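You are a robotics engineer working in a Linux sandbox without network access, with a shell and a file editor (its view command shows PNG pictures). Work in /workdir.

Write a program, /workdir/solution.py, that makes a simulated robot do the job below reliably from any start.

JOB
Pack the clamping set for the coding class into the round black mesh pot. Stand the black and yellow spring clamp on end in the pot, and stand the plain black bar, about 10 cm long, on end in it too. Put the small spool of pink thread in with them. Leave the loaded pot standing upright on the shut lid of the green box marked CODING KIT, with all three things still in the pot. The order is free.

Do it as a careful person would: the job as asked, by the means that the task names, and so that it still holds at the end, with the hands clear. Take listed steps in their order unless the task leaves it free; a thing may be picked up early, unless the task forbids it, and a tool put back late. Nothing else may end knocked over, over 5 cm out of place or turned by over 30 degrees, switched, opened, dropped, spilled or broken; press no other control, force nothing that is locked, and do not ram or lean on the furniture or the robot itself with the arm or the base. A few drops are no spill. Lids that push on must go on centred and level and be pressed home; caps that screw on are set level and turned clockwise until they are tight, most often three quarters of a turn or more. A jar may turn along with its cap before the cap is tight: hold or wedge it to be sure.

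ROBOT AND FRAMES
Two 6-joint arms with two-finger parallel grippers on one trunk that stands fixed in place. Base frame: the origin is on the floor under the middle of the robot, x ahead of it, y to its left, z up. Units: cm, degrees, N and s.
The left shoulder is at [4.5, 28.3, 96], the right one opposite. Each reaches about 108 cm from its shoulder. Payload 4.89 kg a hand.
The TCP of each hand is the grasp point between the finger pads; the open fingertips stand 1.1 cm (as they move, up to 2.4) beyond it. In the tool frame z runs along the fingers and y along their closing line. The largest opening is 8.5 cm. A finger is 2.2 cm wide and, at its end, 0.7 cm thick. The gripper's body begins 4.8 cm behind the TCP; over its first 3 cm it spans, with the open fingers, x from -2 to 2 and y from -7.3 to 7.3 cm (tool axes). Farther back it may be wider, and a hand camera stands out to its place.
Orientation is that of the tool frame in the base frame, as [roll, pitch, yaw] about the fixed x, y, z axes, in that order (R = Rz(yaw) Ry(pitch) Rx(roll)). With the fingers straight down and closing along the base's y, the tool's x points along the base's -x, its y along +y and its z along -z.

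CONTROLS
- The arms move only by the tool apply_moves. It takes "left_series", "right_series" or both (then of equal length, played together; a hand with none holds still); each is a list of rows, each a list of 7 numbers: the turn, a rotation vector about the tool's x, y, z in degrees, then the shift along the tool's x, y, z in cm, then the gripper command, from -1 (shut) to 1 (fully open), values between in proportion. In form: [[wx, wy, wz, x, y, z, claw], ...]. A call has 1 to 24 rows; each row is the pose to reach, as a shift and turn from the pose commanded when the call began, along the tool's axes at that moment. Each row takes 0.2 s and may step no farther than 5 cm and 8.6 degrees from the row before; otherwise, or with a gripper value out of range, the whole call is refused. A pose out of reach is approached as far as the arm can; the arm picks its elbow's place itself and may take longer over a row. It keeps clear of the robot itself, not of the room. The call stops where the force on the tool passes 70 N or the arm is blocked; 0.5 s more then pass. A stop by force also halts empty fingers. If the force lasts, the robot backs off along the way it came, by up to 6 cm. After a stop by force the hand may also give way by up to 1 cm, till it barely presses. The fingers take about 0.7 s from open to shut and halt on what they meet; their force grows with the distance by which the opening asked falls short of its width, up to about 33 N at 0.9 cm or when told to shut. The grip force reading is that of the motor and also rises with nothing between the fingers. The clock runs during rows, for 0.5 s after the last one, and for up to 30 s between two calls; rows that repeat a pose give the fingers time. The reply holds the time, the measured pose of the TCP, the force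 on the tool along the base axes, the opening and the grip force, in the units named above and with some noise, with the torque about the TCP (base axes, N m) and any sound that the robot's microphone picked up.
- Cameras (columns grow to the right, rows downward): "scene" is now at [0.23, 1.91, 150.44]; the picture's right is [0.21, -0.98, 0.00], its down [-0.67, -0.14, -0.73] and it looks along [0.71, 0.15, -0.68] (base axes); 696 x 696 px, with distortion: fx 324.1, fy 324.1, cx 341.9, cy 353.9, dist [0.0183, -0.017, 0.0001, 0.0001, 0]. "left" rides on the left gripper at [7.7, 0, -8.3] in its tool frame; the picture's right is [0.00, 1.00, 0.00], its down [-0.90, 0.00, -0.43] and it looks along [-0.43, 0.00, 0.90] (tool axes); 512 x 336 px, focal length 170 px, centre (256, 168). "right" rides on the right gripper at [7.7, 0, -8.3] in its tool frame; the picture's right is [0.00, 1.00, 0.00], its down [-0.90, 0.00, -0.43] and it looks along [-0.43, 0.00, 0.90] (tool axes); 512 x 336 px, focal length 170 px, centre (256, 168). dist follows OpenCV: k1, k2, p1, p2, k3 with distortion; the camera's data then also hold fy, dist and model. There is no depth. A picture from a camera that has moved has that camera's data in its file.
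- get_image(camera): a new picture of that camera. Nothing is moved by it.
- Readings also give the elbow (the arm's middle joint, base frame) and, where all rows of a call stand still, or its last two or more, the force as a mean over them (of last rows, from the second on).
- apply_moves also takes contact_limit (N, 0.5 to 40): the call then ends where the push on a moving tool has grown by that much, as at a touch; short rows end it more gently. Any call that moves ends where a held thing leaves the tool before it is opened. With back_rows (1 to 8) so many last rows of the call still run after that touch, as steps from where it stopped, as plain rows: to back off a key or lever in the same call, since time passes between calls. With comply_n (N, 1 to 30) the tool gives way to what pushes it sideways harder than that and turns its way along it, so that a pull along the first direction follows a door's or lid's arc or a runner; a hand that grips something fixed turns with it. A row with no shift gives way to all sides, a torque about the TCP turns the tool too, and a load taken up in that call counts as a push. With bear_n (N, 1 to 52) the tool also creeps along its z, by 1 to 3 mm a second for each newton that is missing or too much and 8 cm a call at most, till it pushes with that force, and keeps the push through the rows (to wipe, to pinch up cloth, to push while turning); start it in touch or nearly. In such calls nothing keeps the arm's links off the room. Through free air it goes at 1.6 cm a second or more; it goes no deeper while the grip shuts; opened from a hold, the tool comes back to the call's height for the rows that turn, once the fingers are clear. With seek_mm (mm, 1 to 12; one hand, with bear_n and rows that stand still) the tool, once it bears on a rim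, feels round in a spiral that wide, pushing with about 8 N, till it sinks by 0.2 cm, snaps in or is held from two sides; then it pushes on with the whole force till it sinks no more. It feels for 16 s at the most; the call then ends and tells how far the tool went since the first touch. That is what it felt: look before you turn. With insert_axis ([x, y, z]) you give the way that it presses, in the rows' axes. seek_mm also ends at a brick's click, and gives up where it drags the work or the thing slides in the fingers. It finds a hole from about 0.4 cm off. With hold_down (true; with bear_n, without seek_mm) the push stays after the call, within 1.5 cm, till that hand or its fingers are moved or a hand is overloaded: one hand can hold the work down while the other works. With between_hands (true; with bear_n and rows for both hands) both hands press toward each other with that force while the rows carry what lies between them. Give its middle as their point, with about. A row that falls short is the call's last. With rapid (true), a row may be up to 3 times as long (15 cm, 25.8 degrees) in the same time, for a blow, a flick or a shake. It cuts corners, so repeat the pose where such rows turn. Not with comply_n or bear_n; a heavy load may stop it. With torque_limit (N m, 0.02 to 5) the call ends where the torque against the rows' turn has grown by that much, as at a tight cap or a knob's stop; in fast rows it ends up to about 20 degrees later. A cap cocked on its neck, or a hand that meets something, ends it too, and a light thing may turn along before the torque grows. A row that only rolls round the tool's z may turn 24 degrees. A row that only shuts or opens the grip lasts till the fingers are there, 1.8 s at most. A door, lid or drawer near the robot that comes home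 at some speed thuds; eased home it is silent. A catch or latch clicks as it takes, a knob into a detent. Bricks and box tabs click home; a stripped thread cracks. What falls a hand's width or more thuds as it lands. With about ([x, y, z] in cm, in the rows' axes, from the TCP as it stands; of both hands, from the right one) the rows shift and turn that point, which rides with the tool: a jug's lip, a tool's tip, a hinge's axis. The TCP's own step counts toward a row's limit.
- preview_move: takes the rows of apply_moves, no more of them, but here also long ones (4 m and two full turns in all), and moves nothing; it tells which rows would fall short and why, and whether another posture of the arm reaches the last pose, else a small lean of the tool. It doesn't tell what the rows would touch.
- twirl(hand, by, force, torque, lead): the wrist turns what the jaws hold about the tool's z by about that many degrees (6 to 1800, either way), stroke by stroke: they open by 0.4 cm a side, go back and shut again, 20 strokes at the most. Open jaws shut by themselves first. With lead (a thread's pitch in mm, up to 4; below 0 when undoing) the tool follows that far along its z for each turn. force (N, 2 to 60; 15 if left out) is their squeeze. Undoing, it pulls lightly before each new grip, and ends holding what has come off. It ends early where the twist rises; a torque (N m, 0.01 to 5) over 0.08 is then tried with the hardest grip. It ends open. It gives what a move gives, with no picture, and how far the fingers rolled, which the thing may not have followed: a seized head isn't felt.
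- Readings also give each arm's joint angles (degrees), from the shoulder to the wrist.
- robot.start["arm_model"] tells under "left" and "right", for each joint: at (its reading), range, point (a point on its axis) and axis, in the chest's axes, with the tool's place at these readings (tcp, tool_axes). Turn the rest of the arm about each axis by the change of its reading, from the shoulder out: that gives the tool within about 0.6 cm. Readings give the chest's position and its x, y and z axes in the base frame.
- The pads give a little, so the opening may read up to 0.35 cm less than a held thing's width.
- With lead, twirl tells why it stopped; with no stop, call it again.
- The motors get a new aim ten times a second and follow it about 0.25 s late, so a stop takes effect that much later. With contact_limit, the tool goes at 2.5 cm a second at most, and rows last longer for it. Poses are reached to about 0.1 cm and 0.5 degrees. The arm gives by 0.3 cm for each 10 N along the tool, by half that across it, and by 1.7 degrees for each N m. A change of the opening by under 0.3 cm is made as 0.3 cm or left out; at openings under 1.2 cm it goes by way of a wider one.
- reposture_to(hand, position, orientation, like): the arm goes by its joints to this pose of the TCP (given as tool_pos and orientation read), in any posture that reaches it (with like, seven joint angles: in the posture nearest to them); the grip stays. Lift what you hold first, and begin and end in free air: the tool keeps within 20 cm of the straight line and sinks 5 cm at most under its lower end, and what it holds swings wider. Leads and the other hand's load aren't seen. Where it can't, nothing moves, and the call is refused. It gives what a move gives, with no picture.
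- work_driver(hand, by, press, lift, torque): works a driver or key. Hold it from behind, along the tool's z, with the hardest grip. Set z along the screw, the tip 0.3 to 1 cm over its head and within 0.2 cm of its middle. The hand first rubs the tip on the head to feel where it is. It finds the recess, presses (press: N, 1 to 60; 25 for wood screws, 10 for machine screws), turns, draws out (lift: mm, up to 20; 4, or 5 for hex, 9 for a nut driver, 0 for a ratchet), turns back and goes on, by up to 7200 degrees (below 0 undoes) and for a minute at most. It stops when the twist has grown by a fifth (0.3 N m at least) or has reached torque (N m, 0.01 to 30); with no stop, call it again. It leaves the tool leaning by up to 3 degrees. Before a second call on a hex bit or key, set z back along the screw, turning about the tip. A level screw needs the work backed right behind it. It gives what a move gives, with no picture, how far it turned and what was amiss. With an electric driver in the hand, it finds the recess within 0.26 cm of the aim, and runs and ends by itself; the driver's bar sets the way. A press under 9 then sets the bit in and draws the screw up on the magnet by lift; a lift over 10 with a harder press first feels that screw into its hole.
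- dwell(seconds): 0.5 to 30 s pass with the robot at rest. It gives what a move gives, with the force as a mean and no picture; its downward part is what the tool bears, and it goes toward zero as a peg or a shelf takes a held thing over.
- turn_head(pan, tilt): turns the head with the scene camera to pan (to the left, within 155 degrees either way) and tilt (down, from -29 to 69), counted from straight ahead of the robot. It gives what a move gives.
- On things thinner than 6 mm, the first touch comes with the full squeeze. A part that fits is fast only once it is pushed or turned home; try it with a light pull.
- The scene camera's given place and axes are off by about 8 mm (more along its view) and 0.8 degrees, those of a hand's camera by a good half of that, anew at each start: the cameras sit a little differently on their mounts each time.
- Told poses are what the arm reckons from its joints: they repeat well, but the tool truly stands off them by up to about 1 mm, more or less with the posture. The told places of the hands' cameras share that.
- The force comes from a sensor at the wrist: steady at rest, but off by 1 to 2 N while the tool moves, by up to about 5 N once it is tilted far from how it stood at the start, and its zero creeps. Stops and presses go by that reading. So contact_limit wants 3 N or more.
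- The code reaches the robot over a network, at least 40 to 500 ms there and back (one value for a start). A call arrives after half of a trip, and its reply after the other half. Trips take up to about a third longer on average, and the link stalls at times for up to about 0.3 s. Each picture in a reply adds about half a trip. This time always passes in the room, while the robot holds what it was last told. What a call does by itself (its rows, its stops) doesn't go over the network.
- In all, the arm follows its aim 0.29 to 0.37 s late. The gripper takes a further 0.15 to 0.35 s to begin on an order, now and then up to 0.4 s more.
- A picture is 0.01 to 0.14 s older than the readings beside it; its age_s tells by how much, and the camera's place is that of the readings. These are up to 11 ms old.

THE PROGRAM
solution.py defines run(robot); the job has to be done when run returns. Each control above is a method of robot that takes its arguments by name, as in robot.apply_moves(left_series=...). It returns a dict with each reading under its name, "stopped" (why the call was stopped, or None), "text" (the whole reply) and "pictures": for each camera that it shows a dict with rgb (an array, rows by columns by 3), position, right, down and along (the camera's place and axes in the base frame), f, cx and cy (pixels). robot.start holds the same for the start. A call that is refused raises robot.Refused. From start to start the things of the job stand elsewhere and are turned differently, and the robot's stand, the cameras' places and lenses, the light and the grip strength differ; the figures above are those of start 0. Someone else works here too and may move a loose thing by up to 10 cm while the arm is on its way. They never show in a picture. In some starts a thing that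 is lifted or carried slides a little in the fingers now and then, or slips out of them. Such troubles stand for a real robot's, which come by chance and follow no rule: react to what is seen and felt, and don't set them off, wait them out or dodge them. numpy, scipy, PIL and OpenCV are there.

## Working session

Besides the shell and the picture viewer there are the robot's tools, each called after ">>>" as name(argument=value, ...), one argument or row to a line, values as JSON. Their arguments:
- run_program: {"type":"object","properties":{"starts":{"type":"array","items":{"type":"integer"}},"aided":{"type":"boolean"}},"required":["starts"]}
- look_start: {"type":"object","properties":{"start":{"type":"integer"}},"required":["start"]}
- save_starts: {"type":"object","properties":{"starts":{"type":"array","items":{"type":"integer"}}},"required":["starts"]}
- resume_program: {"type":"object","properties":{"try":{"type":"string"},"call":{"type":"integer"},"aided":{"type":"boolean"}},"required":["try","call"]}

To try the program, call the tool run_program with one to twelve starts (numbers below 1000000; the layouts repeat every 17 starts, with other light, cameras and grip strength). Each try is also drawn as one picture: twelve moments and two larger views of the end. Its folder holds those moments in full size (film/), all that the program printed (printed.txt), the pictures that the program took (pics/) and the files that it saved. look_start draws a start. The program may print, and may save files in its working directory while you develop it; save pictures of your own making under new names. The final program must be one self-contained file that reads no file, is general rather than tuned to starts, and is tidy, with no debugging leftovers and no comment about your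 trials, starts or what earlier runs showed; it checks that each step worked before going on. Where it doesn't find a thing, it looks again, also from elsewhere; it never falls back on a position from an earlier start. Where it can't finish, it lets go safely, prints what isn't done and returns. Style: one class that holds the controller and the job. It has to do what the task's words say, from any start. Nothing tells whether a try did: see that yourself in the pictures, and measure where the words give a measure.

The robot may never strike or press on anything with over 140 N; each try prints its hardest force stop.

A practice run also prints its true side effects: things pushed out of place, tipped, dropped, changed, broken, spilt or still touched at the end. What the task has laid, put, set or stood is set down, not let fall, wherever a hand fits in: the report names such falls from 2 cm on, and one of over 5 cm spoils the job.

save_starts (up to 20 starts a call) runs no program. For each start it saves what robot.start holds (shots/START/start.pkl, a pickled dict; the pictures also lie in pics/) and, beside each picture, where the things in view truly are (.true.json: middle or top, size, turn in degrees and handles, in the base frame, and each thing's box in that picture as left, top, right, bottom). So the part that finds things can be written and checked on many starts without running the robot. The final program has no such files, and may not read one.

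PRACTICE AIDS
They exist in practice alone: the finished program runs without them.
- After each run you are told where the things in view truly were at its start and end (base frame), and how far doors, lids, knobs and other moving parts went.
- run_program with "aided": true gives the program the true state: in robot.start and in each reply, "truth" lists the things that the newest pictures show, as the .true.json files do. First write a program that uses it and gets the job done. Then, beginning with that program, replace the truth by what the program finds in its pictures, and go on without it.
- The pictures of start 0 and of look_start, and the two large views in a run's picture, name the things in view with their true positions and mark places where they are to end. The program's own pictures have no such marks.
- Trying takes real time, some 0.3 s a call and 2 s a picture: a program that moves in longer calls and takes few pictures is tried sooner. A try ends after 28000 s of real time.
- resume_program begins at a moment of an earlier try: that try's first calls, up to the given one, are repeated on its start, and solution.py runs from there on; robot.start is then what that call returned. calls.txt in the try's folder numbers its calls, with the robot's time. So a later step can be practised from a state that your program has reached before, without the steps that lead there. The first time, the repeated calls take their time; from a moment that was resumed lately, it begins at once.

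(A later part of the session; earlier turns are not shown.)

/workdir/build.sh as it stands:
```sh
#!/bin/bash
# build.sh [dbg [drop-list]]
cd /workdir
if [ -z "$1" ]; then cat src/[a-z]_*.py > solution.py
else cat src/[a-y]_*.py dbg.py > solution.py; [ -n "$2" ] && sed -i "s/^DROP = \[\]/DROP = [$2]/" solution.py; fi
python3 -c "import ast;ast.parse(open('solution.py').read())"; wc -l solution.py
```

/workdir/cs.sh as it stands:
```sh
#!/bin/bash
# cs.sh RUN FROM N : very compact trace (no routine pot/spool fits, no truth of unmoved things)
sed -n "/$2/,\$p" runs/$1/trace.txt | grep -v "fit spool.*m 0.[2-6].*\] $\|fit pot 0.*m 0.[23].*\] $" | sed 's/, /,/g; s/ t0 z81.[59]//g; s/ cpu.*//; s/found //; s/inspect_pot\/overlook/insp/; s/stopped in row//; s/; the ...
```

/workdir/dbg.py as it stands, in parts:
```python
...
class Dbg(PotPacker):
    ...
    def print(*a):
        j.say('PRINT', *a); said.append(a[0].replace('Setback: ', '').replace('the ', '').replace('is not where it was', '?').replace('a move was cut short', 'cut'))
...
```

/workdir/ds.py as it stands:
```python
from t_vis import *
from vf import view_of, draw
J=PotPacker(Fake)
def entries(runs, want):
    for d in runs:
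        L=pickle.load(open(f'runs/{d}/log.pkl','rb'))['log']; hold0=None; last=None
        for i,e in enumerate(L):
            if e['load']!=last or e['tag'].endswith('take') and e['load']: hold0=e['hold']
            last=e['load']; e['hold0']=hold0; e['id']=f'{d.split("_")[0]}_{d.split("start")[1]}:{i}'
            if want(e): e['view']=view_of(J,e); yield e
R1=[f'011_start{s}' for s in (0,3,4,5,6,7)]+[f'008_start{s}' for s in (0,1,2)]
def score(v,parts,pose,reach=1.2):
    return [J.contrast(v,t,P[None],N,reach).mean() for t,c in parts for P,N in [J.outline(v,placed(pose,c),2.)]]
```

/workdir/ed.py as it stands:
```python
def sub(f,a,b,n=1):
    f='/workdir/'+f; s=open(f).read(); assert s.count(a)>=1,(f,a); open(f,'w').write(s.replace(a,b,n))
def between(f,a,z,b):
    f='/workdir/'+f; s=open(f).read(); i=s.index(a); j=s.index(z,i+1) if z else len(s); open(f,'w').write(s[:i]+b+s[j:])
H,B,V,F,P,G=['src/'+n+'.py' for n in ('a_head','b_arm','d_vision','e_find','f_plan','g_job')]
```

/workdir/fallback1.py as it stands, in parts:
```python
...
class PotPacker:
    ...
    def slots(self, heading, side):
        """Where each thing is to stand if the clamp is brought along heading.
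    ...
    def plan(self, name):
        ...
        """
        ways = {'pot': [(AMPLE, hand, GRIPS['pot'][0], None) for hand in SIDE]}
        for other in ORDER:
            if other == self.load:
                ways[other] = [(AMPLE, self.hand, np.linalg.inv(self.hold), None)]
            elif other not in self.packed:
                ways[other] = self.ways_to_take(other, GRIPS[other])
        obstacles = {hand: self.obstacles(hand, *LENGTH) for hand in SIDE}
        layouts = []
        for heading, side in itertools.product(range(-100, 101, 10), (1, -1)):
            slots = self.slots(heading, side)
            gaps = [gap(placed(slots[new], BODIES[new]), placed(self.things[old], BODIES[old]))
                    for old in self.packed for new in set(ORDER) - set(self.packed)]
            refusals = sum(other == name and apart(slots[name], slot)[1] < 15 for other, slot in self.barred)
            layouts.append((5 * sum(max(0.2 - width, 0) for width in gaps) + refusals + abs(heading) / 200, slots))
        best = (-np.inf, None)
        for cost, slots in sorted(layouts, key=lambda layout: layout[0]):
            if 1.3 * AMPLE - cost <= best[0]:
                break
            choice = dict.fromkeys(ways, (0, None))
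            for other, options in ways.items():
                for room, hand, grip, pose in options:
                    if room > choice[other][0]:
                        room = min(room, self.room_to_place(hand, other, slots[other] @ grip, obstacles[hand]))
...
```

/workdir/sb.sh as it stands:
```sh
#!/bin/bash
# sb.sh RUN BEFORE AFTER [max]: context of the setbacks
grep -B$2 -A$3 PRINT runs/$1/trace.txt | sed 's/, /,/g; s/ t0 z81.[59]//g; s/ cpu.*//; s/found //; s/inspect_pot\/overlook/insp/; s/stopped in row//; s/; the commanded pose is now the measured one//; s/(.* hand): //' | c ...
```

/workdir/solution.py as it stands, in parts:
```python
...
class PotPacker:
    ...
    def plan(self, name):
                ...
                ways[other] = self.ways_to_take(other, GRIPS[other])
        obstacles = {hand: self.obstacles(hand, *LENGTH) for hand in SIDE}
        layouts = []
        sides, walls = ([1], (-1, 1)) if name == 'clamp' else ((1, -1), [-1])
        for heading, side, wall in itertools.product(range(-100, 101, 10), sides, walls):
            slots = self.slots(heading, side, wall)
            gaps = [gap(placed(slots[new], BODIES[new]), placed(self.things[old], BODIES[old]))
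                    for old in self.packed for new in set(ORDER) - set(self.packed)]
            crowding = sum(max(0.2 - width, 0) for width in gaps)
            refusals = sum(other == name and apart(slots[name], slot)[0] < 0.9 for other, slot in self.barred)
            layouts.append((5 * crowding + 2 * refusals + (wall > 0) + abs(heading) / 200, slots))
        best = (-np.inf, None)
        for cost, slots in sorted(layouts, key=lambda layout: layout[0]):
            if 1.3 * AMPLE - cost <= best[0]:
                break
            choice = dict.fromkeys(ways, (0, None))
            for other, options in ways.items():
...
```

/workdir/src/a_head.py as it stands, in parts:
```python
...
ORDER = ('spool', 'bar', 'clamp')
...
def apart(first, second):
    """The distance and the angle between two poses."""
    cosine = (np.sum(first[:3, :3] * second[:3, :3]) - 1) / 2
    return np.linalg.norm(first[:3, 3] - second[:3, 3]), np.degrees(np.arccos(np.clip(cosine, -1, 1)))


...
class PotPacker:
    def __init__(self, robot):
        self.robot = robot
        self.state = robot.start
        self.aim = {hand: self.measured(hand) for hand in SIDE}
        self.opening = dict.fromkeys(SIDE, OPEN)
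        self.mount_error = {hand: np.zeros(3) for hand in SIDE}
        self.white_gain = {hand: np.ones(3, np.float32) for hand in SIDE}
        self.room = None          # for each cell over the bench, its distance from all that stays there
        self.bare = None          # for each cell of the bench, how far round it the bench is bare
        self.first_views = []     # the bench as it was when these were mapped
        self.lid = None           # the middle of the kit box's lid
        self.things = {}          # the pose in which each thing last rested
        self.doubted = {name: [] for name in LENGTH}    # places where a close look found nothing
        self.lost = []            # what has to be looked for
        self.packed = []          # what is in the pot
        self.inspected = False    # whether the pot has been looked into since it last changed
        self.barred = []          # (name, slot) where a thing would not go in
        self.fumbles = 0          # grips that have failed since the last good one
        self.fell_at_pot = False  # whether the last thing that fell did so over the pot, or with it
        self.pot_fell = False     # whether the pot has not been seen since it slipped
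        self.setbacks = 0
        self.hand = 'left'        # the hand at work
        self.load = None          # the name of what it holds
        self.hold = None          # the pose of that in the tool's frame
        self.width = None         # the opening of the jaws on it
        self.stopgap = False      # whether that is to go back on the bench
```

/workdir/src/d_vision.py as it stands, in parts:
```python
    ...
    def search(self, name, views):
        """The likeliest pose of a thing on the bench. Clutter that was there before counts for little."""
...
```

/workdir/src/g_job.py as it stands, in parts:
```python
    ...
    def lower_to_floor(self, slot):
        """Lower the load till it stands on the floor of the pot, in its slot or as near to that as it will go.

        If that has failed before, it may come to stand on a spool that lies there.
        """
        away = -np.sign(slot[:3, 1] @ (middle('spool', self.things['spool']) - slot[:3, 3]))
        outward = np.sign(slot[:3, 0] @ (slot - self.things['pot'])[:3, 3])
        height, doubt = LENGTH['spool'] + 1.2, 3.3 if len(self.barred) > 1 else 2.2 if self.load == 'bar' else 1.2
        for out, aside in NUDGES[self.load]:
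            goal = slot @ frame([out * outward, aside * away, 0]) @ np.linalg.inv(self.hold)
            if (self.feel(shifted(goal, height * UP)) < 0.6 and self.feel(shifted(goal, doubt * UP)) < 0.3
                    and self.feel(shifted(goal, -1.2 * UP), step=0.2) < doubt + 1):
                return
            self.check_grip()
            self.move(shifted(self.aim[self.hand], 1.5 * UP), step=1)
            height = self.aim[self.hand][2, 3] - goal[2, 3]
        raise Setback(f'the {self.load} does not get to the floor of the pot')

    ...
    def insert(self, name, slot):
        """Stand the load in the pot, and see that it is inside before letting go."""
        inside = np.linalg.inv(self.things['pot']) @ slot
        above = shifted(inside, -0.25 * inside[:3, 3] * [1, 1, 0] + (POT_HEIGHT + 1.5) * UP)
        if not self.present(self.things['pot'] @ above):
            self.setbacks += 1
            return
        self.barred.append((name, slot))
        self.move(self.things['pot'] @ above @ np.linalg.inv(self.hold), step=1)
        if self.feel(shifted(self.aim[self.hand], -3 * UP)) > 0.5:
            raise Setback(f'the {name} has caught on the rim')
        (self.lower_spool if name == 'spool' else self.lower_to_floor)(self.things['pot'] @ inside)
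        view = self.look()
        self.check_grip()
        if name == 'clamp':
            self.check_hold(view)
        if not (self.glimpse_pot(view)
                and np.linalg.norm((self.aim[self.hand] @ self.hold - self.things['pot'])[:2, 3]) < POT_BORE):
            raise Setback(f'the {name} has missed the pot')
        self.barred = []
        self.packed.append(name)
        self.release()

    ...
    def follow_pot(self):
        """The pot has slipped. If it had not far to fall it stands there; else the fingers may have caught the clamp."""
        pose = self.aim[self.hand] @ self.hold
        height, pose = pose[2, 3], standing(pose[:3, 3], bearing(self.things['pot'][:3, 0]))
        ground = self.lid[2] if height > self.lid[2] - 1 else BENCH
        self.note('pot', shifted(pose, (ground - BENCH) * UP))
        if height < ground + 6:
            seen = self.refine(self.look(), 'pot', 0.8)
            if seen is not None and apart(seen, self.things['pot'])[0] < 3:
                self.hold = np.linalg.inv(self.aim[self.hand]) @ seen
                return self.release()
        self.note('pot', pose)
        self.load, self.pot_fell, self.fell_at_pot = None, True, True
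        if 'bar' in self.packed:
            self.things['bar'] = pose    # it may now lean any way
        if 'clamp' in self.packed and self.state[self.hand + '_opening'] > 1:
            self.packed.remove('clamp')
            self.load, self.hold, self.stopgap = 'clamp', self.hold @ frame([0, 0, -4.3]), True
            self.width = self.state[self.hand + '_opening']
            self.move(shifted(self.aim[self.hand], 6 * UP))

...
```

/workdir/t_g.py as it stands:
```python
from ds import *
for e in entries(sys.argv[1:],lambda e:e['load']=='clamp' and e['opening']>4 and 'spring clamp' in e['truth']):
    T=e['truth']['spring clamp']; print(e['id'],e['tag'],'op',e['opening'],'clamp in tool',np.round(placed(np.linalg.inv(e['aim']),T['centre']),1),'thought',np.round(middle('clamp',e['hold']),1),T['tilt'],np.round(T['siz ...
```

>>> run_program(
  starts=[4],
  aided=true,
)

```text
start 4: the program ran to its end; ended at 764 s after 436 calls; force stops 0; side effects: pen pot was dropped, not set down; pen pot was let fall 11 cm into its place; picture: runs/021_start4/film.png
truly, at the start (base frame, cm): thread spool middle [64.4, -8.7, 83.6], turned -145.0 degrees; pen pot middle [54.2, 17.1, 86.4], turned -94.0 degrees; spring clamp middle [58.3, 65.2, 82.7], turned 57.0 degrees; black spacer bar middle [69.4, 13.6, 82.4], turned -119.0 degrees; kit box middle [92.0, 11.3, 103.4], turned -91.0 degrees
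truly, at the end (base frame, cm): thread spool middle [54.0, 16.1, 84.0], turned -69.0 degrees; pen pot middle [55.5, 17.3, 86.4], turned -103.0 degrees; spring clamp middle [63.9, 31.2, 82.7], turned -61.0 degrees; black spacer bar middle [56.6, 19.1, 86.9], turned -130.0 degrees; kit box middle [92.0, 11.3, 103.4], turned -91.0 degrees; lamp pouch middle [45.6, -45.2, 82.3], turned -48.0 degrees; fan pouch middle [52.0, -57.1, 83.6], turned -60.0 degrees
truly, parts that move: spray bottle trigger turns from 0 (shut) to 20 (open) degrees: -0 at the start, -0 to -0 on the way, -0 at the end; science class set lid turns from 0 (shut) to 130 (open) degrees: -0 at the start, -0 to -0 on the way, -0 at the end; coding kit lid turns from 0 (shut) to 130 (open) degrees: -0 at the start, -0 to -0 on the way, -0 at the end; first circuits lid turns from 0 (shut) to 130 (open) degrees: -0 at the start, -0 to -0 on the way, -0 at the end; motors kit lid turns from 0 (shut) to 130 (open) degrees: -0 at the start, -0 to -0 on the way, -0 at the end
DROP pot 12 [54.0, 17.0, 95.0] 5.64
cut. spool is off its place. cut.x4 clamp has caught on rim.x7 Not done: clamp is not in pot; pot does not stand on lid.
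```

```bash
cd /workdir; grep -n "STOP.*\(left the\|blocked\|force\)\|PRINT" runs/021_start4/trace.txt | cut -c1-150 | head -14; ./cs.sh 021_start4 'DROP' 30 's/spool:\[[^]]*\]//' | grep -v "fit pot"
```

```text
18:  74.6   STOP right stopped in row 6 (right hand): the held thing left the tool; the commanded pose is now the measured one short [6.5, -8.02, 0.86
19:  74.6 PRINT Setback: a move was cut short.
27: 103.9 PRINT Setback: the spool is off its place.
75: 237.7   STOP left stopped in row 6 (left hand): the held thing left the tool; the commanded pose is now the measured one short [0.06, -0.1, -0.03]
76: 237.7 PRINT Setback: a move was cut short.
89: 285.9   STOP left stopped in row 7 (left hand): the held thing left the tool; the commanded pose is now the measured one short [-0.01, 0.01, -4.86
90: 285.9 PRINT Setback: a move was cut short.
109: 347.8   STOP left stopped in row 9 (left hand): the held thing left the tool; the commanded pose is now the measured one short [1.6, 0.74, 2.63] 
110: 347.8 PRINT Setback: a move was cut short.
165: 514.6 PRINT DROP pot 12
166: 514.6 PRINT Setback: a move was cut short.
190: 609.0 PRINT Setback: the clamp has caught on the rim.
198: 629.4 PRINT Setback: the clamp has caught on the rim.
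206: 650.3 PRINT Setback: the clamp has caught on the rim.
 514.6 PRINT DROP pot 12
 514.6 PRINT a move was cut short.
 526.6 STOP left touch short [-0.01,-0.02,1.77] F [-0.3,2.0,0.7] op 5.64 z 95.27
 534.4 grip 5.68 28.0
 543.6 PIC 105 put_aside  t180 z81.9 pot:[55.5,17.3,86.4] bar:[56.5,19.1,86.9] t90 z81.9 clamp:[63.3,41.9,90.4] t8 z88.9
 549.1 STOP left touch short [-0.02,-0.05,3.8] F [0.4,0.8,1.8] op 5.56 z 83.8
 558.9 PIC 106 insp  t180 z81.9 pot:[55.5,17.3,86.4] bar:[56.5,19.1,86.9] t90 z81.9
 558.9 plan clamp left tilt 56.36 slot 40.0
 571.5 PIC 107 take  t180 z81.9 pot:[55.5,17.3,86.4] bar:[56.5,19.1,86.9] t90 z81.9
 571.5 fit clamp 0/1 [0.94,0.96,1.0] m 0.79 moved [0.72,2.16] err [0.01,-0.17,0.0] 
 573.5 PIC 108 take  t180 z81.9 pot:[55.5,17.3,86.4] bar:[56.5,19.1,86.9] t90 z81.9
 573.5 fit clamp 0/1 [1.0,1.0,0.95] m 0.74 moved [0.08,0.07] err [0.09,-0.18,0.0] 
 579.5 grip 1.48 27.7
 583.3 PIC 109 take  t180 z81.9 pot:[55.5,17.3,86.4] bar:[56.5,19.1,86.9] t90 z81.9 clamp:[62.2,42.1,96.8] t2 z95.4
 584.5 fit clamp 0/16 [0.97,0.9,0.96] m 0.72 moved [0.14,2.64] err [0.14,-0.13,-0.11] 
 594.5 PIC 110 insp  t180 z81.9 pot:[55.5,17.3,86.4] bar:[56.5,19.1,86.9] t90 z81.9 clamp:[54.4,22.1,99.3] t44 z93.0
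 596.4 fit clamp 0/16 [1.0,0.84,0.94] m 0.67 moved [0.18,0.66] err [-0.02,-0.1,-0.16] 
 596.4 plan clamp left tilt 56.38 slot 40.0
 602.1 PIC 111 insert/present  t180 z81.9 pot:[55.5,17.3,86.4] bar:[56.5,19.1,86.9] t90 z81.9 clamp:[60.5,11.2,102.1] t97 z94.4
 603.3 fit clamp 0/16 [0.79,0.72,0.94] m 0.53 moved [0.23,1.14] err [0.1,-0.03,-0.03] 
 609.0 STOP left touch short [-0.13,0.01,1.74] F [-1.8,1.2,0.2] op 1.48 z 105.39
 609.0 PRINT the clamp has caught on the rim.
 614.9 PIC 112 insp  t180 z81.9 pot:[55.5,17.3,86.4] bar:[56.5,19.1,86.9] t90 z81.9 clamp:[54.7,22.5,98.7] t45 z92.4
 616.8 fit clamp 0/16 [1.0,0.86,0.98] m 0.67 moved [0.8,6.14] err [-0.05,-0.11,-0.13] 
 616.8 plan clamp left tilt 57.29 slot 10.0
 622.0 PIC 113 insert/present  t180 z81.9 pot:[55.5,17.3,86.4] bar:[56.5,19.1,86.9] t90 z81.9 clamp:[56.6,9.4,102.2] t96 z94.5
 623.2 fit clamp 0/16 [0.94,0.6,1.0] m 0.52 moved [0.12,0.6] err [0.09,-0.06,-0.04] 
 629.4 STOP left touch short [-0.03,0.01,1.59] F [-0.6,1.9,1.0] op 1.44 z 105.41
 629.4 PRINT the clamp has caught on the rim.
```

```bash
cd /workdir && python3 t_g.py 021_start4; ./cs.sh 021_start4 'caught on' 80 's/spool:\[[^]]*\]//' | grep "plan\|STOP\|present" | tail -18 | cut -c1-140
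```

```text
021_4:105 put_aside op 5.56 clamp in tool [ 3.8 -2.3  2.5] thought [3.8 0.  2.2] 8 [15.2  4.3  2.3]
 622.0 PIC 113 insert/present  t180 z81.9 pot:[55.5,17.3,86.4] bar:[56.5,19.1,86.9] t90 z81.9 clamp:[56.6,9.4,102.2] t96 z94.5
 629.4 STOP left touch short [-0.03,0.01,1.59] F [-0.6,1.9,1.0] op 1.44 z 105.41
 636.4 plan clamp left tilt 56.64 slot -100.0
 643.2 PIC 115 insert/present  t180 z81.9 pot:[55.5,17.3,86.4] bar:[56.5,19.1,86.9] t90 z81.9 clamp:[47.8,19.5,102.4] t83 z94.7
 650.3 STOP left touch short [-0.01,-0.01,1.61] F [1.1,-1.1,0.5] op 1.44 z 105.95
 659.1 plan clamp left tilt 51.54 slot 40.0
 664.6 PIC 117 insert/present  t180 z81.9 pot:[55.5,17.3,86.4] bar:[56.5,19.1,86.9] t90 z81.9 clamp:[60.2,11.1,102.3] t96 z94.6
 671.8 STOP left touch short [0.03,0.06,1.67] F [-1.2,1.6,1.3] op 1.4 z 105.76
 678.9 plan clamp left tilt 51.96 slot -100.0
 685.8 PIC 119 insert/present  t180 z81.9 pot:[55.5,17.3,86.4] bar:[56.6,19.1,86.9] t90 z81.9 clamp:[47.8,19.1,102.5] t85 z94.8
 693.2 STOP left touch short [-0.02,-0.09,1.58] F [1.1,-1.3,0.6] op 1.4 z 106.29
 701.9 plan clamp left tilt 46.14 slot 40.0
 707.3 PIC 121 insert/present  t180 z81.9 pot:[55.5,17.3,86.4] bar:[56.5,19.1,86.9] t90 z81.9 clamp:[60.4,11.2,102.3] t97 z94.6
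 714.1 STOP left touch short [0.03,0.1,1.7] F [-0.9,1.3,0.2] op 1.4 z 106.07
 721.1 plan clamp left tilt 45.92 slot 0.0
 725.6 PIC 123 insert/present  t180 z81.9 pot:[55.5,17.3,86.4] bar:[56.6,19.1,86.9] t90 z81.9 clamp:[55.3,9.5,102.4] t97 z94.7
 733.2 STOP left touch short [0.05,-0.03,1.5] F [-0.1,1.6,-1.1] op 1.4 z 105.97
 752.3 STOP left touch short [-0.09,0.08,2.19] F [1.3,1.1,0.8] op 1.4 z 84.55
```

```bash
cd /workdir && cat > e1.py <<'E'
from ed import *
sub(G,"        if 'bar' in self.packed:\n            self.things['bar'] = pose    # it may now lean any way\n","")
between(P,"            crowding = sum(","        best = (-np.inf",'''            crowding = sum(max(0.2 - width, 0) for width in gaps) / (1 + len(refused))
            refusals = sum(np.exp(-apart(slots[name], foot @ slot)[0] ** 2 / 2) for slot in refused)
            layouts.append((5 * crowding + 4 * refusals + (wall > 0) + abs(heading) / 200, slots))
''')
sub(P,"        layouts = []\n","        foot, refused, layouts = self.things['pot'], self.barred[name], []\n")
sub(G,"        self.barred.append((name, slot))\n","        self.barred[name].append(inside)\n")
sub(G,"        self.barred = []\n","        self.barred[name] = []\n")
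sub(G,"len(self.barred) > 1","len(self.barred[self.load]) > 1")
sub(H,"        self.barred = []          # (name, slot) where a thing would not go in\n","")
sub(H,"        self.lost = [] ","        self.barred = {name: [] for name in ORDER}      # slots, in the pot's frame, that a thing did not get into\n        self.lost = [] ")
E
python3 e1.py; ./build.sh dbg
```

```text
1363 solution.py
```

>>> run_program(
  starts=[36,37,38,39,40,41,42,43,44,45],
  aided=true,
)

```text
start 36: the program ran to its end; ended at 716 s after 350 calls; force stops 0; side effects: none; picture: runs/022_start36/film.png
truly, at the start (base frame, cm): thread spool middle [72.5, 15.7, 83.6], turned 120.0 degrees; pen pot middle [66.8, 3.2, 86.4], turned -1.0 degrees; spring clamp middle [62.8, 49.6, 82.7], turned -129.0 degrees; black spacer bar middle [65.7, -8.3, 82.4], turned 15.0 degrees; kit box middle [97.0, 6.3, 103.4], turned -91.0 degrees
truly, at the end (base frame, cm): thread spool middle [68.2, 1.6, 84.0], turned 90.0 degrees; pen pot middle [66.7, 3.0, 86.4], turned -1.0 degrees; spring clamp middle [65.4, 0.9, 89.6], turned 179.0 degrees; black spacer bar middle [68.5, 4.4, 86.9], turned 127.0 degrees; kit box middle [97.0, 6.3, 103.4], turned -91.0 degrees; lamp pouch middle [50.6, -50.2, 82.3], turned -48.0 degrees
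truly, parts that move: science class set lid turns from 0 (shut) to 130 (open) degrees: -0 at the start, -0 to -0 on the way, -0 at the end; coding kit lid turns from 0 (shut) to 130 (open) degrees: -0 at the start, -0 to -0 on the way, -0 at the end; spray bottle trigger turns from 0 (shut) to 20 (open) degrees: -0 at the start, -0 to -0 on the way, -0 at the end; first circuits lid turns from 0 (shut) to 130 (open) degrees: -0 at the start, -0 to -0 on the way, -0 at the end; motors kit lid turns from 0 (shut) to 130 (open) degrees: -0 at the start, -0 to -0 on the way, -0 at the end
pot ?.x26 Not done: pot does not stand on lid.

start 37: the program ran to its end; ended at 329 s after 153 calls; force stops 0; side effects: none; picture: runs/022_start37/film.png
truly, at the start (base frame, cm): thread spool middle [58.3, -13.4, 83.6], turned 70.0 degrees; pen pot middle [53.8, -6.2, 86.4], turned 177.0 degrees; spring clamp middle [57.2, 17.7, 82.7], turned -102.0 degrees; black spacer bar middle [53.9, -21.1, 82.4], turned -106.0 degrees; kit box middle [92.0, 1.3, 103.4], turned -91.0 degrees
truly, at the end (base frame, cm): thread spool middle [92.2, -0.6, 109.2], turned -70.0 degrees; pen pot middle [90.3, 0.6, 111.6], turned 179.0 degrees; spring clamp middle [90.8, -1.5, 114.7], turned -172.0 degrees; black spacer bar middle [92.1, 2.1, 112.1], turned 139.0 degrees; kit box middle [92.0, 1.3, 103.4], turned -91.0 degrees; lamp pouch middle [45.6, -55.2, 82.3], turned -48.0 degrees; light sensor pouch middle [49.9, -47.0, 82.2], turned -119.0 degrees
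truly, parts that move: spray bottle trigger turns from 0 (shut) to 20 (open) degrees: -0 at the start, -0 to -0 on the way, -0 at the end; science class set lid turns from 0 (shut) to 130 (open) degrees: -0 at the start, -0 to -0 on the way, -0 at the end; first circuits lid turns from 0 (shut) to 130 (open) degrees: -0 at the start, -0 to -0 on the way, -0 at the end; coding kit lid turns from 0 (shut) to 130 (open) degrees: -0 at the start, -0 to -0 on the way, -0 at the end; motors kit lid turns from 0 (shut) to 130 (open) degrees: -0 at the start, -0 to -0 on the way, -0 at the end; middle window handle turns from 0 (shut) to 110 (open) degrees: -0 at the start, -0 to -0 on the way, -0 at the end
Done.

start 38: the program ran to its end; ended at 906 s after 646 calls; force stops 0; side effects: thread was dropped, not set down; picture: runs/022_start38/film.png
truly, at the start (base frame, cm): thread spool middle [64.4, -8.7, 83.6], turned -145.0 degrees; pen pot middle [54.2, 17.1, 86.4], turned -94.0 degrees; spring clamp middle [58.3, 65.2, 82.7], turned 57.0 degrees; black spacer bar middle [69.4, 13.6, 82.4], turned -119.0 degrees; kit box middle [92.0, 11.3, 103.4], turned -91.0 degrees
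truly, at the end (base frame, cm): thread spool middle [15.9, -9.1, 6.0], turned 145.0 degrees; pen pot middle [54.2, 17.1, 86.4], turned -94.0 degrees; spring clamp middle [58.3, 65.2, 82.7], turned 57.0 degrees; black spacer bar middle [69.4, 13.6, 82.4], turned -119.0 degrees; kit box middle [92.0, 11.3, 103.4], turned -91.0 degrees; lamp pouch middle [45.6, -45.2, 82.3], turned -48.0 degrees; fan pouch middle [52.0, -57.1, 83.6], turned -60.0 degrees
truly, parts that move: spray bottle trigger turns from 0 (shut) to 20 (open) degrees: -0 at the start, -0 to -0 on the way, -0 at the end; science class set lid turns from 0 (shut) to 130 (open) degrees: -0 at the start, -0 to -0 on the way, -0 at the end; coding kit lid turns from 0 (shut) to 130 (open) degrees: -0 at the start, -0 to -0 on the way, -0 at the end; first circuits lid turns from 0 (shut) to 130 (open) degrees: -0 at the start, -0 to -0 on the way, -0 at the end; motors kit lid turns from 0 (shut) to 130 (open) degrees: -0 at the start, -0 to -0 on the way, -0 at the end; test key slides from 0 (shut) to 2 (open) mm: -0 at the start, -0 to -0 on the way, -0 at the end; tester spring contact slides from 0 (shut) to 4 (open) mm: -0 at the start, -0 to -0 on the way, -0 at the end
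cut. spool ?.x25 Not done: spool is not in pot; bar is not in pot; clamp is not in pot; pot does not stand on lid.

start 39: the program ran to its end; ended at 402 s after 221 calls; force stops 0; side effects: none; picture: runs/022_start39/film.png
truly, at the start (base frame, cm): thread spool middle [52.3, -24.3, 83.6], turned -132.0 degrees; pen pot middle [49.6, 10.8, 86.4], turned -119.0 degrees; spring clamp middle [63.5, 28.3, 82.7], turned 160.0 degrees; black spacer bar middle [64.8, -0.6, 82.4], turned -170.0 degrees; kit box middle [92.0, 6.3, 103.4], turned -91.0 degrees
truly, at the end (base frame, cm): thread spool middle [92.8, 5.6, 109.2], turned -164.0 degrees; pen pot middle [90.7, 5.5, 111.6], turned -109.0 degrees; spring clamp middle [92.4, 4.0, 114.7], turned -133.0 degrees; black spacer bar middle [91.4, 7.3, 112.2], turned 144.0 degrees; kit box middle [92.0, 6.3, 103.4], turned -91.0 degrees; lamp pouch middle [45.6, -50.2, 82.3], turned -48.0 degrees
truly, parts that move: spray bottle trigger turns from 0 (shut) to 20 (open) degrees: -0 at the start, -0 to -0 on the way, -0 at the end; science class set lid turns from 0 (shut) to 130 (open) degrees: -0 at the start, -0 to -0 on the way, -0 at the end; coding kit lid turns from 0 (shut) to 130 (open) degrees: -0 at the start, -0 to -0 on the way, -0 at the end; first circuits lid turns from 0 (shut) to 130 (open) degrees: -0 at the start, -0 to -0 on the way, -0 at the end; motors kit lid turns from 0 (shut) to 130 (open) degrees: -0 at the start, -0 to -0 on the way, -0 at the end; middle window handle turns from 0 (shut) to 110 (open) degrees: -0 at the start, -0 to -0 on the way, -0 at the end
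clamp ?. clamp has caught on rim. Done.

start 40: the program ran to its end; ended at 445 s after 222 calls; force stops 0; side effects: none; picture: runs/022_start40/film.png
truly, at the start (base frame, cm): thread spool middle [58.1, 10.4, 83.6], turned -81.0 degrees; pen pot middle [72.0, 5.5, 86.4], turned 160.0 degrees; spring clamp middle [72.5, 28.3, 82.7], turned -168.0 degrees; black spacer bar middle [55.0, -26.3, 82.4], turned 2.0 degrees; kit box middle [97.0, 6.3, 103.4], turned -91.0 degrees
truly, at the end (base frame, cm): thread spool middle [96.9, 4.1, 109.2], turned 40.0 degrees; pen pot middle [95.1, 5.3, 111.6], turned 164.0 degrees; spring clamp middle [95.4, 3.1, 114.7], turned -175.0 degrees; black spacer bar middle [96.7, 6.6, 112.2], turned -41.0 degrees; kit box middle [97.0, 6.3, 103.4], turned -91.0 degrees; lamp pouch middle [50.6, -50.2, 82.3], turned -48.0 degrees
truly, parts that move: science class set lid turns from 0 (shut) to 130 (open) degrees: -0 at the start, -0 to -0 on the way, -0 at the end; spray bottle trigger turns from 0 (shut) to 20 (open) degrees: -0 at the start, -0 to -0 on the way, -0 at the end; coding kit lid turns from 0 (shut) to 130 (open) degrees: -0 at the start, -0 to -0 on the way, -0 at the end; motors kit lid turns from 0 (shut) to 130 (open) degrees: -0 at the start, -0 to -0 on the way, -0 at the end; first circuits lid turns from 0 (shut) to 130 (open) degrees: -0 at the start, -0 to -0 on the way, -0 at the end; middle window handle turns from 0 (shut) to 110 (open) degrees: -0 at the start, -0 to -0 on the way, -0 at the end
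pot ?. cut. spool has slipped out. spool is off its place. Done.

start 41: the program ran to its end; ended at 299 s after 179 calls; force stops 0; side effects: none; picture: runs/022_start41/film.png
truly, at the start (base frame, cm): thread spool middle [51.0, 12.4, 83.6], turned -101.0 degrees; pen pot middle [63.4, 12.1, 86.4], turned -82.0 degrees; spring clamp middle [71.6, 28.0, 82.7], turned 72.0 degrees; black spacer bar middle [54.8, 3.3, 82.4], turned 7.0 degrees; kit box middle [92.0, 6.3, 103.4], turned -91.0 degrees
truly, at the end (base frame, cm): thread spool middle [91.3, 7.6, 109.2], turned -16.0 degrees; pen pot middle [90.8, 5.5, 111.6], turned -52.0 degrees; spring clamp middle [92.2, 3.9, 114.6], turned -148.0 degrees; black spacer bar middle [93.0, 5.7, 112.1], turned 93.0 degrees; kit box middle [92.0, 6.3, 103.4], turned -91.0 degrees; lamp pouch middle [45.6, -50.2, 82.3], turned -48.0 degrees
truly, parts that move: spray bottle trigger turns from 0 (shut) to 20 (open) degrees: -0 at the start, -0 to -0 on the way, -0 at the end; science class set lid turns from 0 (shut) to 130 (open) degrees: -0 at the start, -0 to -0 on the way, -0 at the end; coding kit lid turns from 0 (shut) to 130 (open) degrees: -0 at the start, -0 to -0 on the way, -0 at the end; motors kit lid turns from 0 (shut) to 130 (open) degrees: -0 at the start, -0 to -0 on the way, -0 at the end; first circuits lid turns from 0 (shut) to 130 (open) degrees: -0 at the start, -0 to -0 on the way, -0 at the end; middle window handle turns from 0 (shut) to 110 (open) degrees: -0 at the start, -0 to -0 on the way, -0 at the end
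clamp ?. Done.

start 42: the program ran to its end; ended at 470 s after 250 calls; force stops 0; side effects: none; picture: runs/022_start42/film.png
truly, at the start (base frame, cm): thread spool middle [56.1, -16.9, 83.6], turned -66.0 degrees; pen pot middle [65.4, 16.1, 86.4], turned 111.0 degrees; spring clamp middle [60.9, 39.9, 82.7], turned -21.0 degrees; black spacer bar middle [64.3, -9.7, 82.4], turned -164.0 degrees; kit box middle [92.0, 11.3, 103.4], turned -91.0 degrees
truly, at the end (base frame, cm): thread spool middle [92.1, 10.1, 109.2], turned -54.0 degrees; pen pot middle [90.3, 10.8, 111.6], turned 110.0 degrees; spring clamp middle [89.8, 8.4, 114.7], turned -164.0 degrees; black spacer bar middle [91.6, 12.7, 112.1], turned 146.0 degrees; kit box middle [92.0, 11.3, 103.4], turned -91.0 degrees; lamp pouch middle [45.6, -45.2, 82.3], turned -48.0 degrees; fan pouch middle [52.0, -57.1, 83.6], turned -60.0 degrees
truly, parts that move: spray bottle trigger turns from 0 (shut) to 20 (open) degrees: -0 at the start, -0 to -0 on the way, -0 at the end; science class set lid turns from 0 (shut) to 130 (open) degrees: -0 at the start, -0 to -0 on the way, -0 at the end; coding kit lid turns from 0 (shut) to 130 (open) degrees: -0 at the start, -0 to -0 on the way, -0 at the end; motors kit lid turns from 0 (shut) to 130 (open) degrees: -0 at the start, -0 to -0 on the way, -0 at the end; first circuits lid turns from 0 (shut) to 130 (open) degrees: -0 at the start, -0 to -0 on the way, -0 at the end; middle window handle turns from 0 (shut) to 110 (open) degrees: -0 at the start, -0 to -0 on the way, -0 at the end
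cut. spool is off its place. cut. Done.

start 43: the program ran to its end; ended at 384 s after 216 calls; force stops 0; side effects: none; picture: runs/022_start43/film.png
truly, at the start (base frame, cm): thread spool middle [47.5, -24.5, 83.6], turned -24.0 degrees; pen pot middle [50.0, 7.7, 86.4], turned -157.0 degrees; spring clamp middle [48.7, 40.7, 82.7], turned 42.0 degrees; black spacer bar middle [60.5, -5.2, 82.4], turned 133.0 degrees; kit box middle [87.0, 11.3, 103.4], turned -91.0 degrees; spray bottle trigger middle [79.0, 27.7, 104.0], turned to -0.0 degrees (shut 0.0, open 20.0)
truly, at the end (base frame, cm): thread spool middle [86.2, 9.2, 109.2], turned -152.0 degrees; pen pot middle [85.6, 10.9, 111.6], turned -172.0 degrees; spring clamp middle [83.5, 9.4, 114.7], turned 158.0 degrees; black spacer bar middle [87.5, 11.8, 112.1], turned -68.0 degrees; kit box middle [87.0, 11.3, 103.4], turned -91.0 degrees; lamp pouch middle [40.6, -45.2, 82.3], turned -48.0 degrees; fan pouch middle [47.0, -57.1, 83.6], turned -60.0 degrees; beeper pouch middle [46.6, -49.7, 82.2], turned -30.0 degrees; dial pouch middle [47.0, -59.0, 82.2], turned -52.0 degrees
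truly, parts that move: spray bottle trigger turns from 0 (shut) to 20 (open) degrees: -0 at the start, -0 to -0 on the way, -0 at the end; science class set lid turns from 0 (shut) to 130 (open) degrees: -0 at the start, -0 to -0 on the way, -0 at the end; coding kit lid turns from 0 (shut) to 130 (open) degrees: -0 at the start, -0 to -0 on the way, -0 at the end; first circuits lid turns from 0 (shut) to 130 (open) degrees: -0 at the start, -0 to -0 on the way, -0 at the end; motors kit lid turns from 0 (shut) to 130 (open) degrees: -0 at the start, -0 to -0 on the way, -0 at the end; middle window handle turns from 0 (shut) to 110 (open) degrees: -0 at the start, -0 to -0 on the way, -0 at the end
cut. spool is off its place. Done.

start 44: the program ran to its end; ended at 321 s after 185 calls; force stops 0; side effects: none; picture: runs/022_start44/film.png
truly, at the start (base frame, cm): thread spool middle [65.3, -6.2, 83.6], turned 98.0 degrees; pen pot middle [61.2, 14.9, 86.4], turned -138.0 degrees; spring clamp middle [70.8, 42.8, 82.7], turned -82.0 degrees; black spacer bar middle [53.2, -21.4, 82.4], turned 29.0 degrees; kit box middle [97.0, 11.3, 103.4], turned -91.0 degrees
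truly, at the end (base frame, cm): thread spool middle [96.7, 9.6, 109.2], turned 54.0 degrees; pen pot middle [95.7, 11.5, 111.6], turned -138.0 degrees; spring clamp middle [95.0, 9.7, 114.7], turned 163.0 degrees; black spacer bar middle [97.9, 12.1, 112.1], turned -73.0 degrees; kit box middle [97.0, 11.3, 103.4], turned -91.0 degrees; lamp pouch middle [50.6, -45.2, 82.3], turned -48.0 degrees
truly, parts that move: spray bottle trigger turns from 0 (shut) to 20 (open) degrees: -0 at the start, -0 to -0 on the way, -0 at the end; science class set lid turns from 0 (shut) to 130 (open) degrees: -0 at the start, -0 to -0 on the way, -0 at the end; coding kit lid turns from 0 (shut) to 130 (open) degrees: -0 at the start, -0 to -0 on the way, -0 at the end; first circuits lid turns from 0 (shut) to 130 (open) degrees: -0 at the start, -0 to -0 on the way, -0 at the end; motors kit lid turns from 0 (shut) to 130 (open) degrees: -0 at the start, -0 to -0 on the way, -0 at the end; middle window handle turns from 0 (shut) to 110 (open) degrees: -0 at the start, -0 to -0 on the way, -0 at the end
cut. Done.

start 45: the program ran to its end; ended at 327 s after 175 calls; force stops 0; side effects: none; picture: runs/022_start45/film.png
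truly, at the start (base frame, cm): thread spool middle [46.9, -17.0, 83.6], turned 158.0 degrees; pen pot middle [59.3, 2.7, 86.4], turned 99.0 degrees; spring clamp middle [59.1, 25.6, 82.7], turned 166.0 degrees; black spacer bar middle [69.3, -18.6, 82.4], turned 104.0 degrees; kit box middle [92.0, 6.3, 103.4], turned -91.0 degrees
truly, at the end (base frame, cm): thread spool middle [92.0, 4.2, 109.2], turned 98.0 degrees; pen pot middle [90.5, 5.7, 111.6], turned 88.0 degrees; spring clamp middle [90.6, 3.5, 114.7], turned 179.0 degrees; black spacer bar middle [92.4, 6.8, 112.1], turned 123.0 degrees; kit box middle [92.0, 6.3, 103.4], turned -91.0 degrees; lamp pouch middle [45.6, -50.2, 82.3], turned -48.0 degrees
truly, parts that move: spray bottle trigger turns from 0 (shut) to 20 (open) degrees: -0 at the start, -0 to -0 on the way, -0 at the end; science class set lid turns from 0 (shut) to 130 (open) degrees: -0 at the start, -0 to -0 on the way, -0 at the end; coding kit lid turns from 0 (shut) to 130 (open) degrees: -0 at the start, -0 to -0 on the way, -0 at the end; first circuits lid turns from 0 (shut) to 130 (open) degrees: -0 at the start, -0 to -0 on the way, -0 at the end; motors kit lid turns from 0 (shut) to 130 (open) degrees: -0 at the start, -0 to -0 on the way, -0 at the end; middle window handle turns from 0 (shut) to 110 (open) degrees: -0 at the start, -0 to -0 on the way, -0 at the end
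Done.
```

```bash
cd /workdir && for s in 38 40 42 43 44; do echo "== $s"; ./sb.sh 022_start$s 3 0 60 | grep -B3 "cut short\|slipped" | grep -v "fit\|^--" | cut -c1-150 | head -8; grep "search spool" runs/022_start$s/trace.txt | sed -n 2,3p; done; cat t_sl.py | head -20
```

```text
== 38
  74.6 PIC 21 insert/present spool:[51.3,11.8,95.4] t0 z93.2 pot:[54.2,17.1,86.4]
  77.7   STOP right  4 the held thing left the tool short [-1.45,-1.63,0.0] F [-0.6,-1.0,-0.2] op 0.0 z 99.01 heard: thud,thud
  77.7 PRINT Setback: a move was cut short.
 104.2 search spool [77.0, 70.0, 83.65] true [15.9, -9.1, 6.0] 90
 137.5 search spool [98.5, 65.0, 83.65] true [15.9, -9.1, 6.0] 90
== 40
  86.6 PRINT Setback: the pot is not where it was.
  90.9   STOP left  7 the held thing left the tool short [-0.0,-0.02,-0.09] F [-0.8,-0.1,-0.3] op 0.0 z 108.41 heard: thud
  90.9 PRINT Setback: a move was cut short.
  94.5 PIC 22 insp spool:[64.2,-3.2,82.9] t90 z81.1 pot:[72.0,5.5,86.4]
  99.7 PRINT Setback: the spool has slipped out.
 129.7 search spool [64.0, -2.5, 83.65] true [64.2, -3.2, 82.9] 90
== 42
  74.1   grip 2.77 41.5
  77.6   STOP right  7 the held thing left the tool short [0.05,-0.03,-4.49] F [0.7,0.6,-0.2] op 0.0 z 96.82
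  77.6 PRINT Setback: a move was cut short.
 305.7   grip 1.52 41.8
 309.1   STOP left  7 the held thing left the tool short [0.06,-0.1,-4.51] F [-0.9,0.5,0.0] op 0.0 z 93.84
 309.1 PRINT Setback: a move was cut short.
 109.0 search spool [53.0, -19.5, 83.65] true [51.8, -20.7, 82.9] 90
== 43
  73.6 PIC 20 take spool:[47.5,-24.4,97.7] t0 z95.5 pot:[50.0,7.7,86.4]
  75.3 plan spool right tilt 16.0 slot -44.0
  77.8   STOP right  9 the held thing left the tool short [1.02,-3.19,0.74] F [0.5,0.1,-0.3] op 0.0 z 99.75 heard: thud
  77.8 PRINT Setback: a move was cut short.
 105.3 search spool [44.0, -7.0, 83.65] true [43.5, -8.0, 82.9] 90
== 44
 171.3   grip 1.45 31.6
 173.8   STOP left  5 the held thing left the tool short [-0.0,0.22,-8.0] F [-1.0,-1.6,-1.4] op 0.0 z 90.35
 173.8 PRINT Setback: a move was cut short.
import glob,re,sys
W={'2.7':'S','2.8':'S','1.6':'B','1.5':'C','1.4':'C','7.':'P','8.':'P'}
for d in sorted(glob.glob('runs/0*/trace.txt')):
    if len(sys.argv)>1 and not any(a in d for a in sys.argv[1:]): continue
    o=[]; t0=0; name=None
    for l in open(d):
        w=l.split()
        if len(w)<2: continue
        if w[1]=='plan': name=w[2]
        if w[1]=='grip' and float(w[2])>1: t0=float(w[0]); o.append('P' if float(w[2])>7 else (name or '?')[0].upper())
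        if 'left the tool' in l or 'slipped' in l: o[-1]+='!(%.0fs z%s)'%(float(w[0])-t0, w[w.index('z')+1][:5] if 'z' in w else '')
    if o: print(d[5:-10],' '.join(o))
```

```bash
cd /workdir && ./sb.sh 022_start36 3 0 14 | sed 's/spool:.*//' | cut -c1-120; grep -n "PIC" runs/022_start36/trace.txt | sed -n '17,20p' | cut -c1-50
```

```text
 235.8   fit pot 0/2 [0.19,0.74,0.7] m 0.26 moved [0.07,0.0] err [-0.23,-0.07,0.0] 
 238.7 PIC 39 shelve/take 
 238.7   fit pot 0/2 [0.04,0.73,0.59] m 0.2 moved [0.02,0.0] err [-0.21,-0.08,0.0] NONE
 238.7 PRINT Setback: the pot is not where it was.
--
 255.7   fit pot 0/2 [0.1,0.76,0.69] m 0.25 moved [0.04,0.0] err [-0.19,-0.04,0.0] 
 258.4 PIC 42 shelve/take 
 258.4   fit pot 0/2 [0.05,0.75,0.56] m 0.18 moved [0.07,0.0] err [-0.25,-0.06,0.0] NONE
 258.4 PRINT Setback: the pot is not where it was.
--
 274.6   fit pot 0/2 [0.14,0.81,0.69] m 0.26 moved [0.11,0.0] err [-0.22,-0.08,0.0] 
 277.4 PIC 45 shelve/take 
 277.4   fit pot 0/2 [0.04,0.72,0.57] m 0.2 moved [0.03,0.0] err [-0.24,-0.1,0.0] NONE
 277.4 PRINT Setback: the pot is not where it was.
52: 182.5 PIC 33 take spool:[68.2, 1.6, 84.0] t0 z
54: 191.1 PIC 34 inspect_pot/overlook spool:[68.2,
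58: 198.7 PIC 35 insert/present spool:[68.2, 1.6, 
61: 215.7 PIC 36 insert spool:[68.2, 1.6, 84.0] t0
```

```bash
cd /workdir && python3 t_sl.py 015 017 02 | sed 's/_start/_/; s/(\([0-9]*\)s z\([0-9]*\)[^)]*)/\1s/g' | paste -sd'|' | cut -c1-1500; cat runs/0{15,16,17,19,20,21,22}*/trace.txt | python3 -c "
import sys,re,numpy as np
R=[]
for l in sys.stdin:
    m=re.search(r'fit pot \d/[12] found \[(.*?)\] m (\S+) moved .* err \[(.*)\]',l)
    if m: e=eval(m[3]); R.append((*eval(m[1]),float(m[2]),np.hypot(e[0],e[1])<.6 and abs(e[2])<.3))
R=np.array(R); G=R[R[:,4]==1]; B=R[(R[:,4]==0)&(R[:,3]>.14)]
print(len(G),G[np.argsort(G[:,1])[:4],:4].tolist(),G[np.argsort(G[:,2])[:4],:4].tolist(),G[np.argsort(G[:,3])[:3],:4].tolist()); print(len(B),B[np.argsort(-B[:,1])[:8],:4].tolist())"
```

```text
015_10 S B C P|015_11 S B B C P|015_12 S!24s!26s B C P|015_13 S B!66s B C P!6s|015_14 S B C P|015_16 S B C P|015_5 S B C P|015_8 S B C!3s C P|017_0 S B!12s B C P C!8s C|017_1 S B C P C|017_10 S B C P C|017_11 S B!11s B!3s B B!12s P P P P P P P!3s P P P P P!3s|017_2 S B B C P|017_9 S B C P C C P|020_1 S B C P C|020_12 S S S B!13s|020_3 S B!3s B!9s B!3s B C P!6s C P C C P|020_4 S B B C P C|020_6 S B C!3s C P C C!399s|020_7 S|021_4 S!7s S S B!17s B!3s B!17s B C P C C C|022_36 S B C|022_37 S B C P|022_38 S!11s|022_39 S B C C P|022_40 S!16s!25s S S B C P|022_41 S B C P|022_42 S!4s S S B C!3s C P|022_43 S!8s S S B C P|022_44 S B C!2s C P|022_45 S B B C P
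684 [[0.53, 0.35, 0.53, 0.25], [0.44, 0.37, 0.57, 0.19], [0.46, 0.37, 0.57, 0.2], [0.59, 0.39, 0.59, 0.28]] [[0.24, 0.4, 0.25, 0.1], [0.35, 0.62, 0.32, 0.15], [0.4, 0.75, 0.49, 0.25], [0.7, 0.45, 0.52, 0.19]] [[0.24, 0.4, 0.25, 0.1], [0.17, 0.64, 0.63, 0.14], [0.04, 0.84, 0.69, 0.14]]
25 [[0.0, 0.59, 0.39, 0.15], [0.19, 0.57, 0.48, 0.21], [0.15, 0.55, 0.48, 0.2], [0.75, 0.46, 0.77, 0.29], [0.78, 0.44, 0.81, 0.3], [0.48, 0.41, 0.59, 0.28], [0.7, 0.4, 0.7, 0.28], [0.52, 0.36, 0.56, 0.2]]
```

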